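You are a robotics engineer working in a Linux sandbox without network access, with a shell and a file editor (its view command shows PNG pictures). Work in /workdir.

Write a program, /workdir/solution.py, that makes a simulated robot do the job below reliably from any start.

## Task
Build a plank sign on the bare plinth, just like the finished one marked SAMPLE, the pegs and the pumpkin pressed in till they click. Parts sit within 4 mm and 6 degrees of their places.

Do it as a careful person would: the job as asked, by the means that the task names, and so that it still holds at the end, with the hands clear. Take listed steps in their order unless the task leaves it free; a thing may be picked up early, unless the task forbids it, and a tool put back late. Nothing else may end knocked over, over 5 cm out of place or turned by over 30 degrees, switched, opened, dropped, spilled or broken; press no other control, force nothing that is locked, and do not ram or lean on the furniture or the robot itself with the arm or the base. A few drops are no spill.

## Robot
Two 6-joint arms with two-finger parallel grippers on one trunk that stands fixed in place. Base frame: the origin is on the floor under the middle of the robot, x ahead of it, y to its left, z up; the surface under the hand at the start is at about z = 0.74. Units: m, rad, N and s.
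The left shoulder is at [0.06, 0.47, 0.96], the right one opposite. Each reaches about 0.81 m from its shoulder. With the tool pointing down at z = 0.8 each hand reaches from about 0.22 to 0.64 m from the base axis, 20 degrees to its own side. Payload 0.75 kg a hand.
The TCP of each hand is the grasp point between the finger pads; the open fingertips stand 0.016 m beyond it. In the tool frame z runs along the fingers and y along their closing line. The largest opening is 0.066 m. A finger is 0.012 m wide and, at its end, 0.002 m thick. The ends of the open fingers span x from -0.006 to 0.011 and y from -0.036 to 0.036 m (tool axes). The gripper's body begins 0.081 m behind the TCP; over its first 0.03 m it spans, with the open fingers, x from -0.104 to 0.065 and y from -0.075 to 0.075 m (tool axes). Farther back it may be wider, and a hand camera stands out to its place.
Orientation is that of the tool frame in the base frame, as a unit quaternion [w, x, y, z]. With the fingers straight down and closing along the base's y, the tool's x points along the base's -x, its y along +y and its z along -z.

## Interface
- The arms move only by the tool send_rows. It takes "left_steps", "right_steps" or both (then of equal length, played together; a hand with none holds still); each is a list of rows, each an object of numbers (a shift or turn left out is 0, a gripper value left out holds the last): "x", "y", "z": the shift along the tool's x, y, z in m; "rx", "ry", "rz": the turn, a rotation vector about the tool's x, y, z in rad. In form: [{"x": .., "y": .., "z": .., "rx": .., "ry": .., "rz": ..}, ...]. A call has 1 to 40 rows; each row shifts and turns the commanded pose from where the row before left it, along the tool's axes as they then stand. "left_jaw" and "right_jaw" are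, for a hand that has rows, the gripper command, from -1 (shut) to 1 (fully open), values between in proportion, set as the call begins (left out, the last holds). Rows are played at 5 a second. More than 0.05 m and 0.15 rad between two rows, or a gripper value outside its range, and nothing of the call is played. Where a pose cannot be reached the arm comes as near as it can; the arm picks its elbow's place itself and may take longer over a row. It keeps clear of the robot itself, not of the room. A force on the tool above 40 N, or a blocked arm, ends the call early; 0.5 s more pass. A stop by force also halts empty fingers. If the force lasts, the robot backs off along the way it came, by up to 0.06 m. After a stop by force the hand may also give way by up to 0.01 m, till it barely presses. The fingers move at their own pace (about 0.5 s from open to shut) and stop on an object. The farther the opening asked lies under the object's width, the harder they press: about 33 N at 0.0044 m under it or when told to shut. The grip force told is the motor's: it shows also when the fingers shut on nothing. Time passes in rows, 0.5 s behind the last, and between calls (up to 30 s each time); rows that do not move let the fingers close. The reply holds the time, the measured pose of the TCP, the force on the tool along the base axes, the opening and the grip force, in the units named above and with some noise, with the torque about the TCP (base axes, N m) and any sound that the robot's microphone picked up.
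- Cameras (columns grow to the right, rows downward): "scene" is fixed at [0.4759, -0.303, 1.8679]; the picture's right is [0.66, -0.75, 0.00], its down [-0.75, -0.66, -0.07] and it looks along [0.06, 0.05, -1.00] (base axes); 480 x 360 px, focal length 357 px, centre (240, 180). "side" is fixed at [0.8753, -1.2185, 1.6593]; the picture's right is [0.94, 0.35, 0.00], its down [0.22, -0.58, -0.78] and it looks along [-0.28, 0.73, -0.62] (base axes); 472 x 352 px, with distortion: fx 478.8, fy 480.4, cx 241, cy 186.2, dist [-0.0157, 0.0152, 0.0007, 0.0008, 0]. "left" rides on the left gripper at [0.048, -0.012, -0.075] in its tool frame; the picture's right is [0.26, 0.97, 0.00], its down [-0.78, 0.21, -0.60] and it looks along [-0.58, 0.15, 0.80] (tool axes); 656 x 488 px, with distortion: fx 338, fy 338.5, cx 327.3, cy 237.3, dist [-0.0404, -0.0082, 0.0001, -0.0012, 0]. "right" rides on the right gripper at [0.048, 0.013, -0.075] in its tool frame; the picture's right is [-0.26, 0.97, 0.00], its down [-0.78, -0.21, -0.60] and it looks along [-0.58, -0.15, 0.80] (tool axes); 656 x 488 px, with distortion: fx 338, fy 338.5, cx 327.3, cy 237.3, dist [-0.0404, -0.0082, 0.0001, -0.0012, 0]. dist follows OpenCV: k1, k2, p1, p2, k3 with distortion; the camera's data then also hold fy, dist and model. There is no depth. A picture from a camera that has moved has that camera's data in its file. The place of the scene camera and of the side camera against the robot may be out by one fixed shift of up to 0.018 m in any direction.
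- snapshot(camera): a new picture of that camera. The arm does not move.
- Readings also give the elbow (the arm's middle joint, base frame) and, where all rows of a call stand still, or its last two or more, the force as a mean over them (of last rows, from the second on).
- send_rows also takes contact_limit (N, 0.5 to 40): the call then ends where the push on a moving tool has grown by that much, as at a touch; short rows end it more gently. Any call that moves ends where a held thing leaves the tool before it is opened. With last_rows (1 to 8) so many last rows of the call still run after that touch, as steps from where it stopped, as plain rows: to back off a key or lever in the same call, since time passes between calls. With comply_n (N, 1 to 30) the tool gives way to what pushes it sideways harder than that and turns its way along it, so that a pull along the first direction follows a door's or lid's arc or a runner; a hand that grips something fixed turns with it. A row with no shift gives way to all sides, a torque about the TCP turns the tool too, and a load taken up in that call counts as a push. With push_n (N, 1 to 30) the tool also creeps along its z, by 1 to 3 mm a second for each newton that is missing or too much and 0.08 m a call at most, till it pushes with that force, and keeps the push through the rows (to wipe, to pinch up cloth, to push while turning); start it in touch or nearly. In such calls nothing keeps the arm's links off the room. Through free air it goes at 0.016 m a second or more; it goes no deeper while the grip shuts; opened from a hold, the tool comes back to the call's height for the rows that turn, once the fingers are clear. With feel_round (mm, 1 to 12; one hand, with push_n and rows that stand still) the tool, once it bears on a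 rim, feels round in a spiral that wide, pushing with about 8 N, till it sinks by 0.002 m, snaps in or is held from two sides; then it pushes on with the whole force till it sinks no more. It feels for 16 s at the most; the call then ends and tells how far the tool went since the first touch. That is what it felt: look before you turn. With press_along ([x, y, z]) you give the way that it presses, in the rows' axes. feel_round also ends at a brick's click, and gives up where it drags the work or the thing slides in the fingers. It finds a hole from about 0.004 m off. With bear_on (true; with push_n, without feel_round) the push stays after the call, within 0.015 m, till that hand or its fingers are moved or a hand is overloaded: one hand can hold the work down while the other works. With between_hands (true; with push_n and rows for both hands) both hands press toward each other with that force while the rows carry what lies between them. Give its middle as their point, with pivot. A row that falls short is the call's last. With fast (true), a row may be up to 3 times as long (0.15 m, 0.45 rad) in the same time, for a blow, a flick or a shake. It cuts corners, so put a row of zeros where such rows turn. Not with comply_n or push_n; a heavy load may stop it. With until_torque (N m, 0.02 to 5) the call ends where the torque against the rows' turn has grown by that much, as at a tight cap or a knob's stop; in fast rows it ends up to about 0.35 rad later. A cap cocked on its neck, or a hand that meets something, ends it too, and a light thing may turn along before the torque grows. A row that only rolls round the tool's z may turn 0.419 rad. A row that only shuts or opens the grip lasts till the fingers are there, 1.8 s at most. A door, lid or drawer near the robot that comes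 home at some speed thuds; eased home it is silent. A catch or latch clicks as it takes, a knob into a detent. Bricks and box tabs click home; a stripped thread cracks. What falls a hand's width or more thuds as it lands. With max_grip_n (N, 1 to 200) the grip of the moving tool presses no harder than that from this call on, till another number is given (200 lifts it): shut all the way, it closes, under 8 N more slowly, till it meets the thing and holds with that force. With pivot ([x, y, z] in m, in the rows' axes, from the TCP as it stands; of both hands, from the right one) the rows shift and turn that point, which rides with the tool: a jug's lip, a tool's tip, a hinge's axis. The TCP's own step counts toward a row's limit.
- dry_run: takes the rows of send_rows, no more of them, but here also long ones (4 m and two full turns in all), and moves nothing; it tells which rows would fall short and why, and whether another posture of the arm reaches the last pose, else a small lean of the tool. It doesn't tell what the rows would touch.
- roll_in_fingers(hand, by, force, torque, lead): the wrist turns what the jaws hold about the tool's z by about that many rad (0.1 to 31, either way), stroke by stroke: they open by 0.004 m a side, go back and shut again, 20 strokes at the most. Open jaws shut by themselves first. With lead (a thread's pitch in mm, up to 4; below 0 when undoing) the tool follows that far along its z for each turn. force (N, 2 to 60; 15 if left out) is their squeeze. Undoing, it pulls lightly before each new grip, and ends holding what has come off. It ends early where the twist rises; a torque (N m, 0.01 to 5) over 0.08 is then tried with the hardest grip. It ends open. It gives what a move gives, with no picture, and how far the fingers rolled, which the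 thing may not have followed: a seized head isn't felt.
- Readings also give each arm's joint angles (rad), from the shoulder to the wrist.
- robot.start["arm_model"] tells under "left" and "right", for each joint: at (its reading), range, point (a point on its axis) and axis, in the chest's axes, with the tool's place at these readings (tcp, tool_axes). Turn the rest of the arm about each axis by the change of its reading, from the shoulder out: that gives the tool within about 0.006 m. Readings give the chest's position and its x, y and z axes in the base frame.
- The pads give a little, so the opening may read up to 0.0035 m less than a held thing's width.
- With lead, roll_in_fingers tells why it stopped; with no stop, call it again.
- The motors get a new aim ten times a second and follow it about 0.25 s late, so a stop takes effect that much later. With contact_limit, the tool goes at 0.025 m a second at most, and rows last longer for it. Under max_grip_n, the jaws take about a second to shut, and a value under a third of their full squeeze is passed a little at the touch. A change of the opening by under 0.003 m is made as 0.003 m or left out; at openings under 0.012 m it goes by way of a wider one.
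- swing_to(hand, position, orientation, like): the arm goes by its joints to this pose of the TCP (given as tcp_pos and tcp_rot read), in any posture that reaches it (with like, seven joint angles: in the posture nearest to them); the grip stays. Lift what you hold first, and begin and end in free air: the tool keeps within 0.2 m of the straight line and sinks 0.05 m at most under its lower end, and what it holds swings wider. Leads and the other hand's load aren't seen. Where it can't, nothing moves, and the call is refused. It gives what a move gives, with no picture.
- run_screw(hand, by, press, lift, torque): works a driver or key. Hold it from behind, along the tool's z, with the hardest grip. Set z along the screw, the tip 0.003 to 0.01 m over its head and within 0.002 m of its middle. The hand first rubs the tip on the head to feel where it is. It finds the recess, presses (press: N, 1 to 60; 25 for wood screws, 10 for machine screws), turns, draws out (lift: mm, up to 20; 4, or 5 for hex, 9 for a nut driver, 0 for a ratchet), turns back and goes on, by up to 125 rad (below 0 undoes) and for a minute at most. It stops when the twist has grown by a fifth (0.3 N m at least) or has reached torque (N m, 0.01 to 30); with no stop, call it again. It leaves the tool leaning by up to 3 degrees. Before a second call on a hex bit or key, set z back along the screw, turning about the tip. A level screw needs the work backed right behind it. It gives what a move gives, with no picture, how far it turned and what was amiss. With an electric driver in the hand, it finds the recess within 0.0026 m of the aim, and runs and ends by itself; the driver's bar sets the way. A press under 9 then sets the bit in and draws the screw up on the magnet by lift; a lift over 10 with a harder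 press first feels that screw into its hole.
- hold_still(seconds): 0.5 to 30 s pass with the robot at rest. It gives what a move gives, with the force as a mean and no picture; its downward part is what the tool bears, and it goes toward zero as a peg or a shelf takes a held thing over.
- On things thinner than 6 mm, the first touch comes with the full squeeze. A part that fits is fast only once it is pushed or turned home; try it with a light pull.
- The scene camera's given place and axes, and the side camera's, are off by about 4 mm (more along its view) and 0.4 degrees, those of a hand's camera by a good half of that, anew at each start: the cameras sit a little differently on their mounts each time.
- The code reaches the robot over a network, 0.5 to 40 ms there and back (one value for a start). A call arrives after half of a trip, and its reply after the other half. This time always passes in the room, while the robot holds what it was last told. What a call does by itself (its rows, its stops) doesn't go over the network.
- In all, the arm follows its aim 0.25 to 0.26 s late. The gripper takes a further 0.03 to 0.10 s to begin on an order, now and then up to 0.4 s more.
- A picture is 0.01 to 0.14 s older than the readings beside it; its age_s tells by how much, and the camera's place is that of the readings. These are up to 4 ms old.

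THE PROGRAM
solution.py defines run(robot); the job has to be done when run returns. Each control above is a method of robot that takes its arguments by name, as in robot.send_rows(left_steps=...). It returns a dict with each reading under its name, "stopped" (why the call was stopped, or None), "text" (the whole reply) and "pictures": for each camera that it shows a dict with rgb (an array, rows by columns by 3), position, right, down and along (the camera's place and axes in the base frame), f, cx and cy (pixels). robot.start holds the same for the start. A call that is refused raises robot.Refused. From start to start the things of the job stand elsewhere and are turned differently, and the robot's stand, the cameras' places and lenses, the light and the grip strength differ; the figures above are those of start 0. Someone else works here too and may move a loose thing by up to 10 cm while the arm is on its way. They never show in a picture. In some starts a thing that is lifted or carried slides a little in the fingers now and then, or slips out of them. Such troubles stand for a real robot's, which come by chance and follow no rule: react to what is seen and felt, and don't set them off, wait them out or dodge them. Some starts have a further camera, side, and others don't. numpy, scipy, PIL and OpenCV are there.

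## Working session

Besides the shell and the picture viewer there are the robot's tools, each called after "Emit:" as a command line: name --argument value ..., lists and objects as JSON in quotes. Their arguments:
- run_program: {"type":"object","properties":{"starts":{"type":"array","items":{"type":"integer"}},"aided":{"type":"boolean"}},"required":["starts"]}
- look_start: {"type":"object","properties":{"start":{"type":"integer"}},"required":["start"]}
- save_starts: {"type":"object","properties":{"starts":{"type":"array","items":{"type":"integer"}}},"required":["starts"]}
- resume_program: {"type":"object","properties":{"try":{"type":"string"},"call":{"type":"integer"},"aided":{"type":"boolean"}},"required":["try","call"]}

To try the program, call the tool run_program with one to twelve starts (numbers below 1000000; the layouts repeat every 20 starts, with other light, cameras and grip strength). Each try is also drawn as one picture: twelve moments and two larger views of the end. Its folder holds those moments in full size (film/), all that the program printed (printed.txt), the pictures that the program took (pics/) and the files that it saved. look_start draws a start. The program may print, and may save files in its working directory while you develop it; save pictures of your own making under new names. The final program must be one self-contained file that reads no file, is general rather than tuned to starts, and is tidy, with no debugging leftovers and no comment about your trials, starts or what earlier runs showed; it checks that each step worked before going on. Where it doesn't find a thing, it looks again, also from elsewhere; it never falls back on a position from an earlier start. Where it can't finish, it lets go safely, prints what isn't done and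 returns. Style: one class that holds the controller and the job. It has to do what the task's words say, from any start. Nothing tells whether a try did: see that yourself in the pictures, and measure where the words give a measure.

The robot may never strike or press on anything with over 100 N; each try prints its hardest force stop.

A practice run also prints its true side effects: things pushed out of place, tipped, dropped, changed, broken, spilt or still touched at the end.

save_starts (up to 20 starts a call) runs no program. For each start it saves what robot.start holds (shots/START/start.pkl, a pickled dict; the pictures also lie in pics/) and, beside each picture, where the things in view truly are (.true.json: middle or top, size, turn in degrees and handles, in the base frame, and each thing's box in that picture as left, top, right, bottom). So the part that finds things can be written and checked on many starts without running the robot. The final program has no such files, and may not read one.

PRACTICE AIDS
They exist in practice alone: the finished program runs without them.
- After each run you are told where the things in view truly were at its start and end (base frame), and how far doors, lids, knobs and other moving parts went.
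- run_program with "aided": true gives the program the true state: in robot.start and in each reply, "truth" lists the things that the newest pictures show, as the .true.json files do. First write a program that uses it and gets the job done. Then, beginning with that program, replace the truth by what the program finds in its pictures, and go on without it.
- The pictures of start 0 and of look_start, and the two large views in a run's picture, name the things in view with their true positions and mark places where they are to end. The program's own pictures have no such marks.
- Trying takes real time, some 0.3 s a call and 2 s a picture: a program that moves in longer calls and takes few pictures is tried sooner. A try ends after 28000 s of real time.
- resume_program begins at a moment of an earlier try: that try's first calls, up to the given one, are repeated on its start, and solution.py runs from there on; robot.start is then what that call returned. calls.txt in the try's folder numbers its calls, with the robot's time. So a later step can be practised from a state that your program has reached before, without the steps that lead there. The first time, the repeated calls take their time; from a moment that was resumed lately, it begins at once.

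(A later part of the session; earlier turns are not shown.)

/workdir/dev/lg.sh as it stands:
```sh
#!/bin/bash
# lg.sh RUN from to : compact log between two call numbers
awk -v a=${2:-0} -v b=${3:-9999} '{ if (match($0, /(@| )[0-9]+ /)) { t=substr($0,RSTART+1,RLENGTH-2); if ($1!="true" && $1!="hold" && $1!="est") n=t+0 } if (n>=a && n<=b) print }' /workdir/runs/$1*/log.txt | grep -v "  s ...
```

Emit:
run_program --starts '[121,124,125,126,128,130,133,134,135,136,138,139]' --aided true

```text
start 121: the program ran to its end; ended at 1213 s after 453 calls; force stops 0; side effects: none; picture: runs/045_start121/film.png
truly, at the start (base frame, m): bare sign plinth middle [0.584, -0.041, 0.753], turned -1.0 degrees; grooved post middle [0.421, -0.238, 0.856], turned -172.0 degrees; grooved post middle [0.434, -0.327, 0.856], turned -82.0 degrees; green plank middle [0.475, 0.261, 0.764], turned -88.0 degrees; orange plank middle [0.579, 0.265, 0.764], turned -88.0 degrees; white plank middle [0.371, 0.256, 0.764], turned -88.0 degrees; red plank middle [0.527, 0.263, 0.764], turned -88.0 degrees; yellow plank middle [0.423, 0.259, 0.764], turned -88.0 degrees; sign cap rail middle [0.364, 0.004, 0.748], turned -72.0 degrees; cream pumpkin peg middle [0.539, -0.467, 0.754], turned -149.0 degrees; cream pumpkin peg middle [0.305, -0.369, 0.774], turned 99.0 degrees; orange wooden pumpkin middle [0.271, -0.313, 0.762], turned -38.0 degrees; post and peg rack middle [0.378, -0.289, 0.758], turned -82.0 degrees; plank rack middle [0.475, 0.261, 0.746], turned -88.0 degrees
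truly, at the end (base frame, m): bare sign plinth middle [0.353, 0.013, 0.753], turned -2.0 degrees; grooved post middle [0.254, 0.038, 0.846], turned -1.0 degrees; grooved post middle [0.454, 0.033, 0.846], turned 178.0 degrees; green plank middle [0.355, 0.035, 0.784], turned -1.0 degrees; orange plank middle [0.355, 0.035, 0.82], turned -1.0 degrees; white plank middle [0.355, 0.035, 0.856], turned -1.0 degrees; red plank middle [0.354, 0.035, 0.892], turned -1.0 degrees; yellow plank middle [0.355, 0.035, 0.928], turned -1.0 degrees; sign cap rail middle [0.353, 0.035, 0.955], turned 179.0 degrees; cream pumpkin peg middle [0.25, 0.038, 0.962], turned -125.0 degrees; cream pumpkin peg middle [0.458, 0.032, 0.962], turned 7.0 degrees; orange wooden pumpkin middle [0.438, -0.015, 0.777], turned 136.0 degrees
The sign is built.
['121:the fingers have no room with the pumpkin as it is held', "128:the pumpkin can't be set in the way it is held", "269:the plank doesn't keep still in the hand", "275:the plank doesn't keep still in the hand", '393:the fingers have no room with the peg as it is held']
calls 453 sim 1214 real 2019 cpu 131

start 124: the program ran to its end; ended at 1327 s after 486 calls; force stops 0; side effects: none; picture: runs/045_start124/film.png
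truly, at the start (base frame, m): bare sign plinth middle [0.567, -0.079, 0.753], turned -76.0 degrees; grooved post middle [0.516, -0.357, 0.856], turned -179.0 degrees; grooved post middle [0.518, -0.447, 0.856], turned -89.0 degrees; green plank middle [0.527, 0.235, 0.764], turned -76.0 degrees; orange plank middle [0.628, 0.26, 0.764], turned -76.0 degrees; white plank middle [0.426, 0.21, 0.764], turned -76.0 degrees; red plank middle [0.577, 0.248, 0.764], turned -76.0 degrees; yellow plank middle [0.476, 0.223, 0.764], turned -76.0 degrees; sign cap rail middle [0.339, -0.125, 0.748], turned 132.0 degrees; cream pumpkin peg middle [0.31, -0.349, 0.754], turned 20.0 degrees; cream pumpkin peg middle [0.55, -0.294, 0.754], turned 113.0 degrees; orange wooden pumpkin middle [0.501, -0.547, 0.762], turned 4.0 degrees; plank rack middle [0.527, 0.235, 0.746], turned -76.0 degrees
truly, at the end (base frame, m): bare sign plinth middle [0.329, -0.061, 0.753], turned -8.0 degrees; grooved post middle [0.233, -0.026, 0.846], turned -8.0 degrees; grooved post middle [0.431, -0.052, 0.846], turned 172.0 degrees; green plank middle [0.332, -0.039, 0.784], turned -7.0 degrees; orange plank middle [0.333, -0.04, 0.82], turned -8.0 degrees; white plank middle [0.331, -0.039, 0.856], turned -8.0 degrees; red plank middle [0.333, -0.04, 0.892], turned -8.0 degrees; yellow plank middle [0.332, -0.039, 0.928], turned -8.0 degrees; sign cap rail middle [0.332, -0.039, 0.955], turned 172.0 degrees; cream pumpkin peg middle [0.435, -0.053, 0.962], turned -69.0 degrees; cream pumpkin peg middle [0.229, -0.025, 0.962], turned 172.0 degrees; orange wooden pumpkin middle [0.409, -0.098, 0.777], turned -149.0 degrees; post and peg rack middle [0.467, -0.403, 0.758], turned -89.0 degrees
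The sign is built.
["127:the pumpkin doesn't click", '139:the plinth is not where it should be', '163:the pumpkin is not where it should be']
calls 486 sim 1327 real 2178 cpu 143

start 125: the program ran to its end; ended at 1383 s after 510 calls; force stops 0; side effects: none; picture: runs/045_start125/film.png
truly, at the start (base frame, m): bare sign plinth middle [0.414, 0.009, 0.753], turned 178.0 degrees; grooved post middle [0.519, -0.326, 0.856], turned 169.0 degrees; grooved post middle [0.502, -0.414, 0.856], turned -101.0 degrees; green plank middle [0.497, 0.218, 0.764], turned -89.0 degrees; orange plank middle [0.601, 0.22, 0.764], turned -89.0 degrees; white plank middle [0.393, 0.215, 0.764], turned -89.0 degrees; red plank middle [0.549, 0.219, 0.764], turned -89.0 degrees; yellow plank middle [0.445, 0.217, 0.764], turned -89.0 degrees; sign cap rail middle [0.625, -0.156, 0.748], turned -88.0 degrees; cream pumpkin peg middle [0.402, -0.139, 0.754], turned 124.0 degrees; cream pumpkin peg middle [0.392, -0.279, 0.775], turned -63.0 degrees; orange wooden pumpkin middle [0.559, -0.111, 0.762], turned -80.0 degrees; plank rack middle [0.497, 0.218, 0.746], turned -89.0 degrees; post and peg rack middle [0.461, -0.361, 0.758], turned -101.0 degrees; finished sample sign middle [0.78, 0.262, 0.867], turned -49.0 degrees
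truly, at the end (base frame, m): bare sign plinth middle [0.295, 0.06, 0.753], turned 100.0 degrees; grooved post middle [0.291, -0.042, 0.846], turned 100.0 degrees; grooved post middle [0.255, 0.155, 0.846], turned -79.0 degrees; green plank middle [0.273, 0.057, 0.784], turned 100.0 degrees; orange plank middle [0.274, 0.057, 0.82], turned 100.0 degrees; white plank middle [0.274, 0.056, 0.856], turned 100.0 degrees; red plank middle [0.274, 0.055, 0.892], turned 100.0 degrees; yellow plank middle [0.273, 0.056, 0.928], turned 100.0 degrees; sign cap rail middle [0.273, 0.057, 0.955], turned -80.0 degrees; cream pumpkin peg middle [0.255, 0.159, 0.962], turned -123.0 degrees; cream pumpkin peg middle [0.292, -0.046, 0.963], turned 58.0 degrees; orange wooden pumpkin middle [0.305, 0.149, 0.777], turned 0.0 degrees
The sign is built.
["119:the pumpkin doesn't click", "140:the pumpkin doesn't click", "176:the pumpkin doesn't click", '182:the fingers have no room with the pumpkin as it is held', "188:the pumpkin can't be set in the way it is held", "270:the pumpkin doesn't click", '277:the fingers have no room with the pumpkin as it is held', "283:the pumpkin can't be set in the way it is held"]
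calls 510 sim 1383 real 2343 cpu 143

start 126: the program ran to its end; ended at 1033 s after 387 calls; force stops 0; side effects: none; picture: runs/045_start126/film.png
truly, at the start (base frame, m): bare sign plinth middle [0.58, -0.11, 0.753], turned 60.0 degrees; grooved post middle [0.485, -0.361, 0.856], turned -179.0 degrees; grooved post middle [0.487, -0.451, 0.856], turned -89.0 degrees; green plank middle [0.502, 0.213, 0.764], turned -86.0 degrees; orange plank middle [0.606, 0.219, 0.764], turned -86.0 degrees; white plank middle [0.398, 0.206, 0.764], turned -86.0 degrees; red plank middle [0.554, 0.216, 0.764], turned -86.0 degrees; yellow plank middle [0.45, 0.209, 0.764], turned -86.0 degrees; sign cap rail middle [0.32, -0.057, 0.748], turned -123.0 degrees; cream pumpkin peg middle [0.327, -0.254, 0.754], turned 148.0 degrees; cream pumpkin peg middle [0.653, -0.416, 0.754], turned -168.0 degrees; orange wooden pumpkin middle [0.329, -0.537, 0.762], turned -127.0 degrees; post and peg rack middle [0.436, -0.407, 0.758], turned -89.0 degrees; plank rack middle [0.502, 0.213, 0.746], turned -86.0 degrees
truly, at the end (base frame, m): bare sign plinth middle [0.285, 0.048, 0.753], turned 89.0 degrees; grooved post middle [0.265, 0.148, 0.846], turned -91.0 degrees; grooved post middle [0.261, -0.052, 0.846], turned 89.0 degrees; green plank middle [0.263, 0.048, 0.784], turned 89.0 degrees; orange plank middle [0.263, 0.048, 0.82], turned 89.0 degrees; white plank middle [0.263, 0.047, 0.856], turned 89.0 degrees; red plank middle [0.263, 0.049, 0.892], turned 89.0 degrees; yellow plank middle [0.263, 0.048, 0.928], turned 89.0 degrees; sign cap rail middle [0.262, 0.048, 0.955], turned -91.0 degrees; cream pumpkin peg middle [0.261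, -0.056, 0.962], turned -74.0 degrees; cream pumpkin peg middle [0.265, 0.152, 0.962], turned -123.0 degrees; orange wooden pumpkin middle [0.313, 0.132, 0.777], turned -125.0 degrees; post and peg rack middle [0.436, -0.407, 0.758], turned -89.0 degrees
The sign is built.
[]
calls 387 sim 1032 real 1754 cpu 111

start 128: the program ran to its end; ended at 506 s after 194 calls; force stops 0; side effects: none; picture: runs/045_start128/film.png
truly, at the start (base frame, m): bare sign plinth middle [0.581, -0.012, 0.753], turned -67.0 degrees; grooved post middle [0.535, -0.305, 0.856], turned 180.0 degrees; grooved post middle [0.535, -0.395, 0.856], turned -90.0 degrees; green plank middle [0.477, 0.277, 0.764], turned -96.0 degrees; orange plank middle [0.581, 0.267, 0.764], turned -96.0 degrees; white plank middle [0.374, 0.287, 0.764], turned -96.0 degrees; red plank middle [0.529, 0.272, 0.764], turned -96.0 degrees; yellow plank middle [0.425, 0.282, 0.764], turned -96.0 degrees; sign cap rail middle [0.31, -0.058, 0.748], turned 72.0 degrees; cream pumpkin peg middle [0.717, -0.224, 0.754], turned 39.0 degrees; cream pumpkin peg middle [0.514, -0.508, 0.754], turned -39.0 degrees; orange wooden pumpkin middle [0.321, -0.212, 0.762], turned 179.0 degrees; plank rack middle [0.477, 0.277, 0.746], turned -96.0 degrees; post and peg rack middle [0.485, -0.35, 0.758], turned -90.0 degrees
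truly, at the end (base frame, m): bare sign plinth middle [0.573, -0.022, 0.753], turned -65.0 degrees; grooved post middle [0.634, -0.104, 0.846], turned 114.0 degrees; grooved post middle [0.552, 0.078, 0.846], turned -65.0 degrees; green plank middle [0.477, 0.277, 0.764], turned -96.0 degrees; orange plank middle [0.581, 0.267, 0.764], turned -96.0 degrees; white plank middle [0.374, 0.287, 0.764], turned -96.0 degrees; red plank middle [0.529, 0.272, 0.764], turned -96.0 degrees; yellow plank middle [0.425, 0.282, 0.764], turned -96.0 degrees; sign cap rail middle [0.456, 0.473, 0.748], turned 0.0 degrees; cream pumpkin peg middle [0.717, -0.224, 0.754], turned 39.0 degrees; cream pumpkin peg middle [0.514, -0.508, 0.754], turned -39.0 degrees; orange wooden pumpkin middle [0.584, -0.11, 0.777], turned 144.0 degrees
Not set in: plank, plank, plank, plank, plank, rail, peg, peg (the plank can't be moved to a better place).
['52:the rail is not where it should be', '84:the right arm was stopped: stopped in row 7 (right hand): the held thi', '96:the right arm was stopped: stopped in row 7 (right hand): the held thi', '107:the right arm was stopped: stopped in row 8 (right hand): the held thi', '118:the right arm was stopped: stopped in row 12 (right hand): the held th', "192:the plank can't be moved to a better place"]
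calls 194 sim 506 real 868 cpu 69

start 130: the program ran to its end; ended at 1067 s after 384 calls; force stops 0; side effects: none; picture: runs/045_start130/film.png
truly, at the start (base frame, m): bare sign plinth middle [0.596, -0.111, 0.753], turned -172.0 degrees; grooved post middle [0.535, -0.355, 0.856], turned 180.0 degrees; grooved post middle [0.535, -0.445, 0.856], turned -90.0 degrees; green plank middle [0.455, 0.094, 0.764], turned -95.0 degrees; orange plank middle [0.559, 0.085, 0.764], turned -95.0 degrees; white plank middle [0.351, 0.102, 0.764], turned -95.0 degrees; red plank middle [0.507, 0.089, 0.764], turned -95.0 degrees; yellow plank middle [0.403, 0.098, 0.764], turned -95.0 degrees; sign cap rail middle [0.571, -0.255, 0.748], turned 179.0 degrees; cream pumpkin peg middle [0.332, -0.303, 0.754], turned -166.0 degrees; cream pumpkin peg middle [0.497, -0.537, 0.754], turned -9.0 degrees; orange wooden pumpkin middle [0.326, -0.19, 0.762], turned -117.0 degrees; post and peg rack middle [0.485, -0.4, 0.758], turned -90.0 degrees; plank rack middle [0.455, 0.094, 0.746], turned -95.0 degrees
truly, at the end (base frame, m): bare sign plinth middle [0.259, 0.047, 0.753], turned 88.0 degrees; grooved post middle [0.24, 0.148, 0.846], turned -92.0 degrees; grooved post middle [0.233, -0.052, 0.846], turned 88.0 degrees; green plank middle [0.237, 0.048, 0.784], turned 88.0 degrees; orange plank middle [0.236, 0.048, 0.82], turned 88.0 degrees; white plank middle [0.237, 0.048, 0.856], turned 88.0 degrees; red plank middle [0.237, 0.048, 0.892], turned 88.0 degrees; yellow plank middle [0.237, 0.048, 0.928], turned 88.0 degrees; sign cap rail middle [0.236, 0.049, 0.955], turned -92.0 degrees; cream pumpkin peg middle [0.233, -0.056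, 0.962], turned 162.0 degrees; cream pumpkin peg middle [0.24, 0.152, 0.962], turned -150.0 degrees; orange wooden pumpkin middle [0.288, 0.131, 0.777], turned -115.0 degrees
The sign is built.
[]
calls 384 sim 1067 real 1758 cpu 112

start 133: the program ran to its end; ended at 1061 s after 395 calls; force stops 0; side effects: none; picture: runs/045_start133/film.png
truly, at the start (base frame, m): bare sign plinth middle [0.574, 0.047, 0.753], turned 123.0 degrees; grooved post middle [0.596, -0.2, 0.856], turned -153.0 degrees; grooved post middle [0.637, -0.28, 0.856], turned -63.0 degrees; green plank middle [0.511, 0.335, 0.764], turned -97.0 degrees; orange plank middle [0.614, 0.323, 0.764], turned -97.0 degrees; white plank middle [0.408, 0.348, 0.764], turned -97.0 degrees; red plank middle [0.563, 0.329, 0.764], turned -97.0 degrees; yellow plank middle [0.46, 0.342, 0.764], turned -97.0 degrees; sign cap rail middle [0.279, 0.079, 0.748], turned 94.0 degrees; cream pumpkin peg middle [0.267, -0.23, 0.754], turned -116.0 degrees; cream pumpkin peg middle [0.396, 0.05, 0.754], turned 126.0 degrees; orange wooden pumpkin middle [0.372, -0.126, 0.762], turned 170.0 degrees; plank rack middle [0.511, 0.335, 0.746], turned -97.0 degrees; post and peg rack middle [0.572, -0.262, 0.758], turned -63.0 degrees
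truly, at the end (base frame, m): bare sign plinth middle [0.288, 0.048, 0.753], turned 90.0 degrees; grooved post middle [0.267, 0.148, 0.846], turned -90.0 degrees; grooved post middle [0.266, -0.052, 0.846], turned 90.0 degrees; green plank middle [0.266, 0.048, 0.784], turned 89.0 degrees; orange plank middle [0.266, 0.048, 0.82], turned 90.0 degrees; white plank middle [0.267, 0.048, 0.856], turned 89.0 degrees; red plank middle [0.267, 0.049, 0.892], turned 90.0 degrees; yellow plank middle [0.267, 0.049, 0.928], turned 90.0 degrees; sign cap rail middle [0.266, 0.047, 0.955], turned 89.0 degrees; cream pumpkin peg middle [0.267, 0.152, 0.962], turned -178.0 degrees; cream pumpkin peg middle [0.266, -0.056, 0.962], turned 104.0 degrees; orange wooden pumpkin middle [0.315, 0.133, 0.777], turned 73.0 degrees
The sign is built.
[]
calls 395 sim 1061 real 1745 cpu 118

start 134: the program ran to its end; ended at 998 s after 374 calls; force stops 0; side effects: none; picture: runs/045_start134/film.png
truly, at the start (base frame, m): bare sign plinth middle [0.621, -0.067, 0.753], turned -70.0 degrees; grooved post middle [0.535, -0.355, 0.856], turned 180.0 degrees; grooved post middle [0.535, -0.445, 0.856], turned -90.0 degrees; green plank middle [0.493, 0.239, 0.764], turned -97.0 degrees; orange plank middle [0.596, 0.226, 0.764], turned -97.0 degrees; white plank middle [0.389, 0.252, 0.764], turned -97.0 degrees; red plank middle [0.544, 0.233, 0.764], turned -97.0 degrees; yellow plank middle [0.441, 0.246, 0.764], turned -97.0 degrees; sign cap rail middle [0.438, -0.057, 0.748], turned 96.0 degrees; cream pumpkin peg middle [0.352, -0.296, 0.754], turned -165.0 degrees; cream pumpkin peg middle [0.685, -0.401, 0.754], turned -63.0 degrees; orange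 wooden pumpkin middle [0.342, -0.42, 0.762], turned 0.0 degrees; plank rack middle [0.493, 0.239, 0.746], turned -97.0 degrees; finished sample sign middle [0.721, 0.27, 0.867], turned -88.0 degrees; post and peg rack middle [0.485, -0.4, 0.758], turned -90.0 degrees
truly, at the end (base frame, m): bare sign plinth middle [0.359, -0.004, 0.753], turned -10.0 degrees; grooved post middle [0.264, 0.035, 0.846], turned -10.0 degrees; grooved post middle [0.461, 0.0, 0.846], turned 170.0 degrees; green plank middle [0.363, 0.018, 0.784], turned -10.0 degrees; orange plank middle [0.363, 0.018, 0.82], turned -10.0 degrees; white plank middle [0.363, 0.018, 0.856], turned -10.0 degrees; red plank middle [0.362, 0.018, 0.892], turned -10.0 degrees; yellow plank middle [0.362, 0.018, 0.928], turned -10.0 degrees; sign cap rail middle [0.363, 0.018, 0.955], turned 170.0 degrees; cream pumpkin peg middle [0.26, 0.036, 0.963], turned -176.0 degrees; cream pumpkin peg middle [0.465, 0.0, 0.963], turned -95.0 degrees; orange wooden pumpkin middle [0.438, -0.044, 0.777], turned -86.0 degrees
The sign is built.
[]
calls 374 sim 998 real 1652 cpu 95

start 135: the program ran to its end; ended at 1114 s after 426 calls; force stops 0; side effects: none; picture: runs/045_start135/film.png
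truly, at the start (base frame, m): bare sign plinth middle [0.586, -0.192, 0.753], turned -4.0 degrees; grooved post middle [0.489, -0.469, 0.856], turned -179.0 degrees; grooved post middle [0.491, -0.559, 0.856], turned -89.0 degrees; green plank middle [0.449, 0.098, 0.764], turned -77.0 degrees; orange plank middle [0.55, 0.121, 0.764], turned -77.0 degrees; white plank middle [0.347, 0.075, 0.764], turned -77.0 degrees; red plank middle [0.5, 0.11, 0.764], turned -77.0 degrees; yellow plank middle [0.398, 0.087, 0.764], turned -77.0 degrees; sign cap rail middle [0.38, -0.333, 0.748], turned 165.0 degrees; cream pumpkin peg middle [0.352, -0.192, 0.754], turned 135.0 degrees; cream pumpkin peg middle [0.62, -0.45, 0.754], turned -33.0 degrees; orange wooden pumpkin middle [0.545, -0.317, 0.762], turned 29.0 degrees; post and peg rack middle [0.44, -0.516, 0.758], turned -89.0 degrees; plank rack middle [0.449, 0.098, 0.746], turned -77.0 degrees
truly, at the end (base frame, m): bare sign plinth middle [0.34, -0.128, 0.753], turned -39.0 degrees; grooved post middle [0.245, -0.027, 0.841], turned -38.0 degrees; grooved post middle [0.437, -0.178, 0.853], turned 141.0 degrees; green plank middle [0.341, -0.098, 0.784], turned -40.0 degrees; orange plank middle [0.347, -0.102, 0.82], turned -41.0 degrees; white plank middle [0.349, -0.103, 0.856], turned -40.0 degrees; red plank middle [0.35, -0.104, 0.892], turned -40.0 degrees; yellow plank middle [0.348, -0.104, 0.928], turned -40.0 degrees; sign cap rail middle [0.37, -0.117, 0.959], turned -41.0 degrees; cream pumpkin peg middle [0.449, -0.185, 0.973], turned -104.0 degrees; cream pumpkin peg middle [0.61, -0.319, 0.754], turned 117.0 degrees; orange wooden pumpkin middle [0.389, -0.202, 0.777], turned -9.0 degrees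; post and peg rack middle [0.44, -0.516, 0.758], turned -89.0 degrees
Not set in: post, peg (the peg can't be moved to a better place).
["403:the peg doesn't find its hole", '416:the post is not where it should be', "424:the peg can't be moved to a better place"]
calls 426 sim 1114 real 2009 cpu 113

start 136: the program ran to its end; ended at 1245 s after 451 calls; force stops 0; side effects: none; picture: runs/045_start136/film.png
truly, at the start (base frame, m): bare sign plinth middle [0.369, 0.279, 0.753], turned 84.0 degrees; grooved post middle [0.527, -0.227, 0.856], turned 172.0 degrees; grooved post middle [0.515, -0.316, 0.856], turned -98.0 degrees; green plank middle [0.625, 0.364, 0.764], turned -100.0 degrees; orange plank middle [0.727, 0.345, 0.764], turned -100.0 degrees; white plank middle [0.522, 0.383, 0.764], turned -100.0 degrees; red plank middle [0.676, 0.354, 0.764], turned -100.0 degrees; yellow plank middle [0.573, 0.373, 0.764], turned -100.0 degrees; sign cap rail middle [0.526, 0.045, 0.748], turned 172.0 degrees; cream pumpkin peg middle [0.249, -0.212, 0.754], turned -140.0 degrees; cream pumpkin peg middle [0.704, -0.137, 0.754], turned 6.0 degrees; orange wooden pumpkin middle [0.595, -0.058, 0.762], turned -174.0 degrees; post and peg rack middle [0.472, -0.265, 0.758], turned -98.0 degrees; plank rack middle [0.625, 0.364, 0.746], turned -100.0 degrees
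truly, at the end (base frame, m): bare sign plinth middle [0.313, 0.055, 0.753], turned 92.0 degrees; grooved post middle [0.287, 0.154, 0.846], turned -88.0 degrees; grooved post middle [0.296, -0.046, 0.846], turned 92.0 degrees; green plank middle [0.291, 0.055, 0.784], turned 92.0 degrees; orange plank middle [0.291, 0.053, 0.82], turned 93.0 degrees; white plank middle [0.291, 0.055, 0.856], turned 92.0 degrees; red plank middle [0.291, 0.054, 0.892], turned 92.0 degrees; yellow plank middle [0.291, 0.055, 0.928], turned 93.0 degrees; sign cap rail middle [0.292, 0.054, 0.955], turned 93.0 degrees; cream pumpkin peg middle [0.296, -0.05, 0.962], turned 166.0 degrees; cream pumpkin peg middle [0.768, -0.188, 0.754], turned -66.0 degrees; orange wooden pumpkin middle [0.336, 0.141, 0.777], turned 23.0 degrees
Not set in: peg (the peg can't be moved to a better place).
['92:the pumpkin has shifted', '107:the fingers have no room with the pumpkin as it is held', '120:the pumpkin is not where it should be', '159:the fingers have no room with the pumpkin as it is held', "165:the pumpkin can't be set in the way it is held", '437:the grasp missed the peg', '443:the peg is not where it should be', "450:the peg can't be moved to a better place"]
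calls 451 sim 1245 real 1971 cpu 139

start 138: the program ran to its end; ended at 1013 s after 377 calls; force stops 0; side effects: none; picture: runs/045_start138/film.png
truly, at the start (base frame, m): bare sign plinth middle [0.402, -0.121, 0.753], turned -17.0 degrees; grooved post middle [0.563, -0.457, 0.856], turned -159.0 degrees; grooved post middle [0.594, -0.542, 0.856], turned -69.0 degrees; green plank middle [0.56, 0.138, 0.764], turned -113.0 degrees; orange plank middle [0.655, 0.097, 0.764], turned -113.0 degrees; white plank middle [0.464, 0.179, 0.764], turned -113.0 degrees; red plank middle [0.608, 0.117, 0.764], turned -113.0 degrees; yellow plank middle [0.512, 0.158, 0.764], turned -113.0 degrees; sign cap rail middle [0.329, -0.398, 0.748], turned 77.0 degrees; cream pumpkin peg middle [0.668, -0.219, 0.754], turned -110.0 degrees; cream pumpkin peg middle [0.466, -0.253, 0.754], turned 25.0 degrees; orange wooden pumpkin middle [0.679, -0.57, 0.762], turned 16.0 degrees; plank rack middle [0.56, 0.138, 0.746], turned -113.0 degrees
truly, at the end (base frame, m): bare sign plinth middle [0.294, 0.024, 0.753], turned 90.0 degrees; grooved post middle [0.273, 0.124, 0.846], turned -90.0 degrees; grooved post middle [0.272, -0.076, 0.846], turned 90.0 degrees; green plank middle [0.272, 0.025, 0.784], turned 89.0 degrees; orange plank middle [0.272, 0.025, 0.82], turned 90.0 degrees; white plank middle [0.273, 0.025, 0.856], turned 89.0 degrees; red plank middle [0.272, 0.025, 0.892], turned 90.0 degrees; yellow plank middle [0.272, 0.025, 0.928], turned 89.0 degrees; sign cap rail middle [0.273, 0.025, 0.955], turned -90.0 degrees; cream pumpkin peg middle [0.273, 0.128, 0.962], turned -150.0 degrees; cream pumpkin peg middle [0.272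, -0.08, 0.962], turned -45.0 degrees; orange wooden pumpkin middle [0.321, 0.109, 0.777], turned -52.0 degrees
The sign is built.
['73:the pumpkin is not where it should be', "79:the pumpkin can't be moved to a better place", '245:the plank has shifted']
calls 377 sim 1013 real 1720 cpu 111

start 139: the program ran to its end; ended at 1040 s after 386 calls; force stops 0; side effects: none; picture: runs/045_start139/film.png
truly, at the start (base frame, m): bare sign plinth middle [0.553, 0.012, 0.753], turned -90.0 degrees; grooved post middle [0.516, -0.232, 0.856], turned -175.0 degrees; grooved post middle [0.523, -0.322, 0.856], turned -85.0 degrees; green plank middle [0.41, 0.298, 0.764], turned -82.0 degrees; orange plank middle [0.513, 0.313, 0.764], turned -82.0 degrees; white plank middle [0.307, 0.283, 0.764], turned -82.0 degrees; red plank middle [0.462, 0.305, 0.764], turned -82.0 degrees; yellow plank middle [0.359, 0.29, 0.764], turned -82.0 degrees; sign cap rail middle [0.38, 0.004, 0.748], turned -55.0 degrees; cream pumpkin peg middle [0.615, -0.349, 0.754], turned -93.0 degrees; cream pumpkin peg middle [0.248, -0.165, 0.754], turned 79.0 degrees; orange wooden pumpkin middle [0.279, -0.059, 0.762], turned 20.0 degrees; plank rack middle [0.41, 0.298, 0.746], turned -82.0 degrees; post and peg rack middle [0.47, -0.281, 0.758], turned -85.0 degrees
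truly, at the end (base frame, m): bare sign plinth middle [0.362, 0.073, 0.753], turned -180.0 degrees; grooved post middle [0.462, 0.052, 0.846], turned -180.0 degrees; grooved post middle [0.261, 0.051, 0.846], turned 0.0 degrees; green plank middle [0.362, 0.051, 0.784], turned -180.0 degrees; orange plank middle [0.362, 0.051, 0.82], turned -180.0 degrees; white plank middle [0.363, 0.051, 0.856], turned -180.0 degrees; red plank middle [0.363, 0.052, 0.892], turned -180.0 degrees; yellow plank middle [0.363, 0.052, 0.928], turned -180.0 degrees; sign cap rail middle [0.362, 0.052, 0.955], turned -180.0 degrees; cream pumpkin peg middle [0.257, 0.051, 0.962], turned -130.0 degrees; cream pumpkin peg middle [0.466, 0.052, 0.962], turned -45.0 degrees; orange wooden pumpkin middle [0.277, 0.099, 0.777], turned -150.0 degrees
The sign is built.
['56:the rail is not where it should be']
calls 386 sim 1040 real 1742 cpu 111
```

```bash
cd /workdir; dev/lg.sh 045_start128 40 200 | cut -c1-220 | head -120
```

```text
> fit_part peg @41 t=130
< fit_part (True, array([0.511, -0.493, 0.755]), array([0.065, 0.993, 0.099])) cpu 2.1
> search peg @41 t=130
> fit_part peg @45 t=143
< fit_part (True, array([0.717, -0.235, 0.755]), array([0.307, -0.946, 0.101])) cpu 2.1
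> draw_rack @45 t=143
> draw_near @45 t=143
> park rail @45 t=143
> pick @45 t=143
 hold left cost 1.6 at [0 0 0] z [-0.26 0 -0.97] y [0 1 0] skew 0
 see 47 left d 0.0mm 0.0deg ok: 1 bad: ['rail']
 see 50 left d 0.2mm 0.0deg ok: 2 bad: ['rail']
 see 52 left d 0.3mm 0.1deg ok: 5 bad: ['rail']
! pick Trouble('the rail is not where it should be')
! park Trouble('the rail is not where it should be')
! draw_near Trouble('the rail is not where it should be')
!! 52 the rail is not where it should be @ draw_near>park>pick>grab>take_hold>take_hold>lose
> recover left @52 t=171
> recover right @52 t=171
> draw_near @52 t=171
> at_home rail @52 t=171
< at_home False cpu 0.0
> search rail @55 t=183
> fit_part rail @61 t=196
< fit_part (True, array([0.373, -0.031, 0.748]), array([-0.003, -0 , 1 ])) cpu 5.2
> park rail @61 t=196
> pick @61 t=196
 hold left cost 1.7 at [0 0 0] z [-0.26 0 -0.97] y [0 1 0] skew 0
 settle 66 tries 1 left 1.4
 settle 67 tries 1 left 1.1
 shut 68 w 31.1 grip 31.500
 guide 71 f 0 miss [-0.3 0.8 0.2] rot [0.1 -0.2 -0.2] w 31.1
 settle 72 tries 1 left 1.2
 guide 73 f 1 miss [-0.5 0.5 0.7] rot [0.2 0.1 -0.1] w 31.1
> release rail @73 t=232
> drag @75 t=236
 hold right cost 0.0 at [122.2 22 24 ] z [0 0.64 -0.77] y [-1 0 0] skew 9
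 settle 80 tries 1 left 2.4
 settle 82 tries 2 left 1.2
 shut 83 w 26.0 grip 31.900
 STOP 84 stopped in row 7 (right hand): the held thing left the tool; the commanded pose is now the measured one
!! 84 the right arm was stopped: stopped in row 7 (right hand): the held thing left the tool; the commanded pose is now the measured one @ draw_near>drag>steer>follow>send
> recover left @84 t=259
> recover right @84 t=259
> draw_near @86 t=261
> drag @86 t=261
 hold right cost 0.0 at [122.2 22 24 ] z [0 0.64 -0.77] y [-1 0 0] skew 9
 settle 92 tries 1 left 0.7
 settle 94 tries 2 left 1.4
 shut 95 w 25.8 grip 32.000
 STOP 96 stopped in row 7 (right hand): the held thing left the tool; the commanded pose is now the measured one
!! 96 the right arm was stopped: stopped in row 7 (right hand): the held thing left the tool; the commanded pose is now the measured one @ draw_near>drag>steer>follow>send
> recover left @96 t=282
> recover right @96 t=282
> draw_near @98 t=284
> drag @98 t=284
 hold right cost 0.0 at [122.2 22 24 ] z [0 0.64 -0.77] y [-1 0 0] skew 9
 settle 104 tries 1 left 2.2
 settle 105 tries 1 left 1.0
 shut 106 w 26.0 grip 32.300
 STOP 107 stopped in row 8 (right hand): the held thing left the tool; the commanded pose is now the measured one
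!! 107 the right arm was stopped: stopped in row 8 (right hand): the held thing left the tool; the commanded pose is now the measured one @ draw_near>drag>steer>follow>send
> recover left @107 t=303
> recover right @107 t=303
> draw_near @109 t=305
> drag @109 t=305
 hold right cost 0.0 at [122.2 22 24 ] z [0 0.64 -0.77] y [-1 0 0] skew 6
 settle 115 tries 1 left 0.8
 settle 116 tries 1 left 1.0
 shut 117 w 26.0 grip 31.800
 STOP 118 stopped in row 12 (right hand): the held thing left the tool; the commanded pose is now the measured one
!! 118 the right arm was stopped: stopped in row 12 (right hand): the held thing left the tool; the commanded pose is now the measured one @ draw_near>drag>steer>follow>send
> recover left @118 t=324
> recover right @118 t=324
> draw_rack @120 t=326
> mount pumpkin @120 t=326
> pick @120 t=326
 hold right cost 1.5 at [0 0 1.3] z [0.64 0 -0.77] y [0 1 0] skew 7
 settle 126 tries 1 left 2.2
 settle 127 tries 1 left 1.5
 shut 128 w 41.7 grip 32.000
 guide 131 f 0 miss [1.5 -2 -2 ] rot [-0.2 -0.1 -0.4] w 41.7
 watch 136 in hand [0.5 -0 1.7] mm [-2 -0.8 0.3] deg scatter [0.6]
 settle 138 tries 2 left 2.3
 guide 139 f 0 miss [0 0 0.4] rot [-0.2 -0.2 0.3] w 41.7
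 guide 140 f 3 miss [0 -2.7 -6.3] rot [-0.6 -0.2 -0.1] w 41.7
 guide 142 f 4 miss [-0.1 1.6 1.9] rot [0.2 -0 -0 ] w 41.7
 guide 143 f 8 miss [-0.4 1.4 2.1] rot [0.1 -0.2 0.2] w 41.7
 HEARD 144 snap
 guide 144 f 12 miss [-0.2 1.1 1 ] rot [-0.1 -0.3 0.2] w 41.7
 guide 145 f 3 miss [-0.3 1.1 0.2] rot [-0 -0.3 0.5] w 41.7
> release pumpkin plinth @145 t=385
 est pumpkin True [-0.6 -0.4 -0 ] mm [0 0 -3.2] deg
 true orange wooden pumpkin [85 -26 37] -151 0
> mount post @147 t=388
> pick @147 t=388
 hold right cost 2.8 at [0 0 166] z [0 0.97 -0.26] y [1 0 0] skew 0
 settle 153 tries 1 left 0.8
 settle 154 tries 1 left 1.1
 shut 155 w 25.2 grip 31.800
 guide 158 f 0 miss [-0.7 -1.9 -0.3] rot [-0.1 0.1 -0.1] w 25.2
 watch 160 in hand [0.2 1.6 1.3] mm [0.2 -0.1 -0.2] deg scatter [0.4]
 settle 162 tries 2 left 1.8
 guide 163 f 0 miss [-0.4 -0.4 -3 ] rot [-0.2 0.1 -0.1] w 25.2
 guide 164 f 3.500 miss [0.2 -5.4 -17.5] rot [-1.2 -0.1 0.2] w 25.2
 guide 166 f 2 miss [-0.6 0.6 1.4] rot [0.2 0.3 0 ] w 25.2
 guide 167 f 0 miss [-0.5 1.1 1.7] rot [0.4 0.3 0 ] w 25.2
> release post plinth @167 t=446
 est post True [-0.1 0.5 1.1] mm [-0.1 -0.1 0.3] deg
 true grooved post [-100 22 106] 0 0
> mount post @170 t=449
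> pick @170 t=449
 hold right cost 1.5 at [0 0 85] z [0 -0.71 -0.71] y [1 0 0] skew 0
 settle 176 tries 1 left 1.0
 settle 177 tries 1 left 1.2
 shut 178 w 24.9 grip 32.100
 guide 181 f 0 miss [-0.3 -0.1 0.3] rot [-0.1 0.1 0.1] w 24.9
 watch 183 in hand [0.5 0.3 -0.1] mm [0.2 -0.3 0.2] deg scatter [0.4]
 settle 184 tries 1 left 1.4
 guide 185 f 0 miss [0.3 -0.8 -1.6] rot [-0.1 -0.2 -0.1] w 24.9
```

```bash
cd /workdir; sed -n 78,86p runs/045_start128/calls.txt | cut -c1-400; cat src/f_moving.py
```

```text
78 246.2 s send_rows
79 247.4 s send_rows
80 250.2 s send_rows
81 253.0 s send_rows
82 255.3 s send_rows
83 256.4 s send_rows
84 258.9 s send_rows
85 259.6 s swing_to
86 260.7 s send_rows
    # ------------------------------------------------------------ moving

    def solve(self, hand, T):
        """The joint readings that bring the tool truly to T (one pose or many)."""
        arm = self.arms[hand]
        return angles(inv(arm.base.value) @ np.asarray(T) @ inv(arm.slack.value)) - arm.offsets.value

    def take_in(self, reply):
        self.reading = {**self.reading, **reply}
        self.sounds += re.findall("[a-z]+", str(reply.get("heard", "")))
        for hand, arm in self.arms.items():
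            self.note(hand, self.read_tool(hand))
            arm.width = max(self.reading[hand + "_width"], 0.0)

    def send(self, hand, aims, jaw=None):
        """Plays joint aims as rows."""
        arm = self.arms[hand]
        extra = {} if jaw is None else {hand + "_jaw": float(np.clip(2 * jaw / OPENING - 1, -1, 1))}
        aims = spaced([arm.sent, *np.clip(aims, *AIM_RANGE)], 1.2)
        for first in range(0, len(aims), 40):
            poses = [links(aim)[6] for aim in [arm.sent] + aims[first:first + 40]]
            rows = [dict(zip(("x", "y", "z", "rx", "ry", "rz"), untwist(inv(A) @ B).tolist()))
                    for A, B in zip(poses, poses[1:])]
            reply = self.robot.send_rows(**{hand + "_steps": rows}, **extra)
            self.take_in(reply)
            arm.sent = aims[first:first + 40][-1]
            if reply["stopped"]:
                arm.sent, arm.anchored = arm.q + friction(arm.q)[0], False
                raise Trouble(f"the {hand} arm was stopped: {reply['stopped']}")
            if arm.held and not self.grips(hand, arm.hold):
                raise Trouble(f"the {arm.held.name} has slipped")
            if "out of reach" in reply["text"]:
                self.anchor(hand)

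    def follow(self, hand, path, pace=1.0, tremble=0, push=None):
        """Moves through joint postures, each joint's aim leading it by its friction.

        In a fine move the aims of the large joints tremble, which frees them of friction;
        that fades out over so many last rows. A push is a force and its point in the tool.
        """
        arm, aims = self.arms[hand], []
        postures = spaced([arm.q] + list(path), pace)
        if push:
            postures += postures[-1:] * (3 - len(postures))
            for row, q in enumerate(postures):
                frames = self.frames(hand, q)
                torques = np.r_[push[0], np.cross(move(frames[6], push[1]), push[0])] @ screws(frames)
                postures[row] = q + torques / STIFFNESS * min(1, (row + 1) / 3)
        postures = [arm.q] * 2 + postures + postures[-1:] * max(tremble, 2)
        for row, (earlier, q) in enumerate(zip(postures, postures[2:]), 1):
            (sag, band), left = friction(q), len(postures) - 2 - row
            lead = np.clip((q - earlier) / (0.016 if tremble else 0.002), -1, 1)
            if tremble:
                lead[:3] += (1 - np.abs(lead[:3])) * np.sin(left * np.pi / 2) * (1.05 + 0.65 * min(1, left / tremble))
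            aims.append(q + sag + arm.bias + lead * band)
        self.send(hand, aims)

    def line(self, hand, start, poses, step):
        """The postures that move the tool along straight lines through true poses."""
        points = []
        for A, B in zip([start] + poses, poses):
            count = int((np.abs(untwist(inv(A) @ B)) / ([step] * 3 + [6 * step] * 3)).max()) + 1
            points += [between(A, B, (k + 1) / count) for k in range(count)]
        return self.solve(hand, points)

    def steer(self, hand, poses, step=0.012, tremble=4, push=None):
        path = self.line(hand, self.tool(hand), poses, step)
        if (path < LOWEST - 0.12).any() or (path > HIGHEST + 0.12).any():
            raise Trouble(f"a line is out of the {hand} arm's reach")
        self.follow(hand, path, tremble=tremble, push=push)

    def settle(self, hand, T, point=(0, 0, 0), within=0.0012, lever=0.04, tries=4):
        """Moves to a pose and learns the joints' sag, till a point that rides with the tool is in place."""
        arm = self.arms[hand]
        for _ in range(tries):
            self.steer(hand, [T], 0.008, tremble=8)
            arm.bias = np.clip(arm.bias + arm.gain * (self.solve(hand, T) - arm.q), -0.025, 0.025)
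            arm.gain, now = max(0.35, arm.gain / 2), self.tool(hand)
            error = np.r_[(move(T, point) - move(now, point)) * (1, 1, 0.4), untwist(T @ inv(now))[3:] * lever]
            if np.linalg.norm(error) < within:
                break
        return np.linalg.norm(error)

    def jaws(self, hand, width):
        self.send(hand, [self.arms[hand].sent] * 2, jaw=width)

    def anchor(self, hand):
        """Tells the robot the pose it is to hold, so that later rows start from a known one."""
        arm = self.arms[hand]
        T, m = arm.shoulder @ links(arm.sent)[6], arm.sense
        x, y, z, w = Rotation.from_matrix(T[:3, :3]).as_quat().tolist()
        like = np.insert(arm.sent * (m, 1, 1, m, 1, m), 2, 0).tolist()
        self.take_in(self.robot.swing_to(hand=hand, position=T[:3, 3].tolist(), orientation=[w, x, y, z], like=like))
        arm.anchored = True

    # ------------------------------------------------------------ keeping clear

    def obstacles(self, but=(), arm=None):
        """The planes of the room, the things that no hand holds, and an arm with its load."""
        placed = self.placed([thing for thing in self.present(but) if thing.parent not in HANDS or thing.parent == arm])
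        return planes_of([(ROOM, np.eye(4))] + placed + (self.limbs(arm) if arm else []))

    def room(self, hand, q, planes, width=None, load=None, finger_planes=None):
        """The least spare distance of an arm at q, and of its load (shape, pose in the tool)."""
        limbs = self.limbs(hand, q, width)
        near = planes if finger_planes is None else finger_planes
        gaps = [gap(*limb, near) - 0.002 for limb in limbs[:2]]
        gaps += [gap(*limbs[2], planes) - 0.007, gap(*limbs[3], planes) - 0.012]
        return min(gaps + ([gap(load[0], limbs[2][1] @ load[1], near)] if load else []))

    def route(self, hand, goal, planes):
        """Postures that lead an arm to a goal well clear of all else, or None."""
        arm = self.arms[hand]
        load = arm.held and (arm.held.form, arm.held.value)
        ends = [(self.tool(hand, q)[:3, 3], self.room(hand, q, planes, load=load)) for q in (arm.q, goal)]

        def clear(a, b):
            postures = spaced([a, b], 0.4)
            for q in (postures[k] for k in self.rng.permutation(len(postures))):
                at = self.tool(hand, q)[:3, 3]
                need = min([0.02] + [spare + 0.1 * np.linalg.norm(at - end) - 0.005 for end, spare in ends])
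                if self.room(hand, q, planes, load=load) < need:
                    return False
            return True

        def exits(q):
            """Clear ways out of a posture, each a list that begins with it."""
            T = self.tool(hand, q)
            steps = [[]] + [[U] for U in self.solve(hand, [shift(0, 0, 0.07) @ T, T @ shift(0, 0, -0.06)])]
            steps = [way + [(way or [q])[0] - (0, by, 0, 0, 0, 0)] * (by > 0) for way in steps for by in (0, 0.2, 0.45)]
            return [[q] + way for way in steps
                    if np.isfinite(strain(np.array([q] + way)[1:])).all() and all(map(clear, [q] + way, way))]

        def length(path):
            return np.abs(np.diff(path, axis=0)).max(1).sum()

        if clear(arm.q, goal):
            return [goal]
        trees = exits(arm.q), exits(goal)
        pairs = itertools.product(*trees)
        for attempt in range(300):
            for out, back in sorted(pairs, key=lambda pair: length(pair[0] + pair[1][::-1]))[:100 if attempt == 0 else 5]:
                if clear(out[-1], back[-1]):
                    return out[1:] + back[::-1]
            side, pairs = attempt % 2, []
            way = trees[side][self.rng.integers(len(trees[side]))]
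            q = way[-1] + (self.resting(hand) - way[-1]) * self.rng.uniform(0, 0.5) + self.rng.normal(0, 0.2, 6)
            if np.isfinite(strain(q)) and clear(way[-1], q):
                trees[side].append(way + [q])
                pairs = [(way + [q], other)[::1 - 2 * side] for other in trees[1 - side]]
        return None

    def travel(self, hand, goal):
        """Goes through free air to a posture; the other arm makes way if it has to."""
        other, arm = OTHER[hand], self.arms[hand]
        if np.abs(goal - arm.q).max() < 0.005:
            return
        self.make_way(hand, [goal])
        path = self.route(hand, goal, self.obstacles(arm=other))
        if path is None and self.arms[other].held is None and not self.at_rest(other):
            self.rest(other)
            path = self.route(hand, goal, self.obstacles(arm=other))
        if path is None:
            raise Trouble(f"no clear way for the {hand} arm")
        arm.bias, arm.gain, arm.free_at = np.zeros(6), 0.9, 0
        self.follow(hand, path, pace=0.8 if arm.held else 1.0)

    def make_way(self, hand, postures):
        """Sends the other arm to rest if it is near any of these postures."""
        other, held = OTHER[hand], self.arms[hand].held
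        planes = planes_of(self.limbs(other))
        near = min(self.room(hand, q, planes, load=held and (held.form, held.value)) for q in postures) < 0.02
        if near and self.arms[other].held is None and not self.at_rest(other):
            self.rest(other)

    def resting(self, hand):
        side = np.sign(self.arms[hand].shoulder[1, 3])
        return angles(pointing((0.2, 0.12 * side, 0.15), 0.55 * side))

    def at_rest(self, hand):
        return np.abs(self.arms[hand].q - self.resting(hand)).max() < 0.1

    def rest(self, hand, first=True):
        if not self.at_rest(hand):
            path = self.route(hand, self.resting(hand), self.obstacles(arm=OTHER[hand]))
            if path is None and first:
                self.rest(OTHER[hand], first=False)
                path = self.route(hand, self.resting(hand), self.obstacles(arm=OTHER[hand]))
            if path is None:
                raise Trouble(f"no clear way to rest for the {hand} arm")
            self.follow(hand, path)
        if not self.arms[hand].anchored:
            self.anchor(hand)

    # ------------------------------------------------------------ choosing views

    def viewpoints(self, hand, target, distances):
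        """Postures from which a hand's camera sees a point between its open fingers."""
        arm = self.arms[hand]
        bearing = np.arctan2(*(target - arm.shoulder[:3, 3])[1::-1])
        ray = arm.camera[:3, :3] @ unit([0, -0.25, 1])
        poses = []
        for heading, tilt, roll in itertools.product(np.arange(-3, 4) * 0.5, (-0.3, 0, 0.3, 0.6, 0.9), (0, -1.2, 1.2, 2.4, -2.4)):
            T = pointing(target, bearing + heading, tilt, roll)
            poses += [T @ shift(-arm.camera[:3, 3] - distance * ray) for distance in distances]
        postures = self.solve(hand, poses)
        return postures[strain(postures) < 1]

    def drift(self, what, other, point=(0, 0, 0)):
        """How the unknowns move a point of a hand or thing against another thing."""
        T, J = self.locate(what)
        return (adjoint(shift(-move(T, point))) @ (J - self.locate(other)[1]))[:3]

    def scatter(self, drift):
        """How unsure such a point is."""
        return np.sqrt(np.linalg.eigvalsh(drift @ self.cov @ drift.T)[-1])

    def best_view(self, hand, things, target, distances, avoid=(), unlike=None, facing=None, drift=None):
        """The posture whose picture would tell most about these things, or about one drift; or None.

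        It keeps off the postures that the other arm is about to take and off the
        line of sight of an earlier view, and may have to face a given side.
        """
        arm, other = self.arms[hand], OTHER[hand]
        planes = self.obstacles(arm=other if self.arms[other].held else None)
        planes = np.vstack([planes] + [grown(planes_of(self.limbs(other, q, OPENING)), 0.012) for q in avoid])
        postures, options = self.viewpoints(hand, target, distances), []
        margin = 0.018 + min(0.04, 2 * self.scatter(self.drift(hand, self.plinth)))
        for q in [arm.q] + list(postures[self.rng.permutation(len(postures))]):
            view = Record(camera=hand, lens=self.lenses[hand], q=q, width=OPENING)
            sight = unit(target - self.eye(view)[0][:3, 3])
            if unlike is not None and sight @ unit(target - self.eye(unlike)[0][:3, 3]) > 0.85:
                continue
            if facing is not None and sight @ facing > -0.45 or self.room(hand, q, planes, OPENING) < margin:
                continue
            marks = self.outline(view, things, spacing=10)
            if marks is not None:
                gain = np.eye(len(self.cov)) + weighed(marks, marks.weight) @ marks.across @ self.cov
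                worth = np.linalg.slogdet(gain)[1] + 2 * np.log(len(marks.pixels))
                if drift is not None:
                    worth = worth / 4 - 4 * np.log(np.trace(drift @ self.cov @ np.linalg.solve(gain, drift.T)))
                options.append((worth - 0.7 * np.abs(q - arm.q).max() - 0.5 * (q is not arm.q), q))
            if len(options) >= (50 if drift is None else 110):
                break
        return max(options, key=lambda option: option[0], default=(0, None))[1]

    def look(self, hand, things, target, distances=(0.17, 0.23, 0.3), **wishes):
        """Takes a picture from the best viewpoint and studies it."""
        q = self.best_view(hand, things, target, distances, **wishes)
        return None if q is None else self.look_from(hand, q)

    def look_from(self, hand, q, gape=OPENING):
        """Goes to a posture and studies its picture, with the fingers wide open if there is room for that."""
        arm, roomy = self.arms[hand], self.room(hand, q, self.obstacles(), OPENING) > 0.006
        if not arm.held and not roomy and arm.width > gape + 0.004:
            self.jaws(hand, gape)
        self.travel(hand, q)
        if not arm.held and roomy and arm.width < OPENING - 0.004:
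            self.jaws(hand, OPENING)
        return self.study(self.snap(hand))
```

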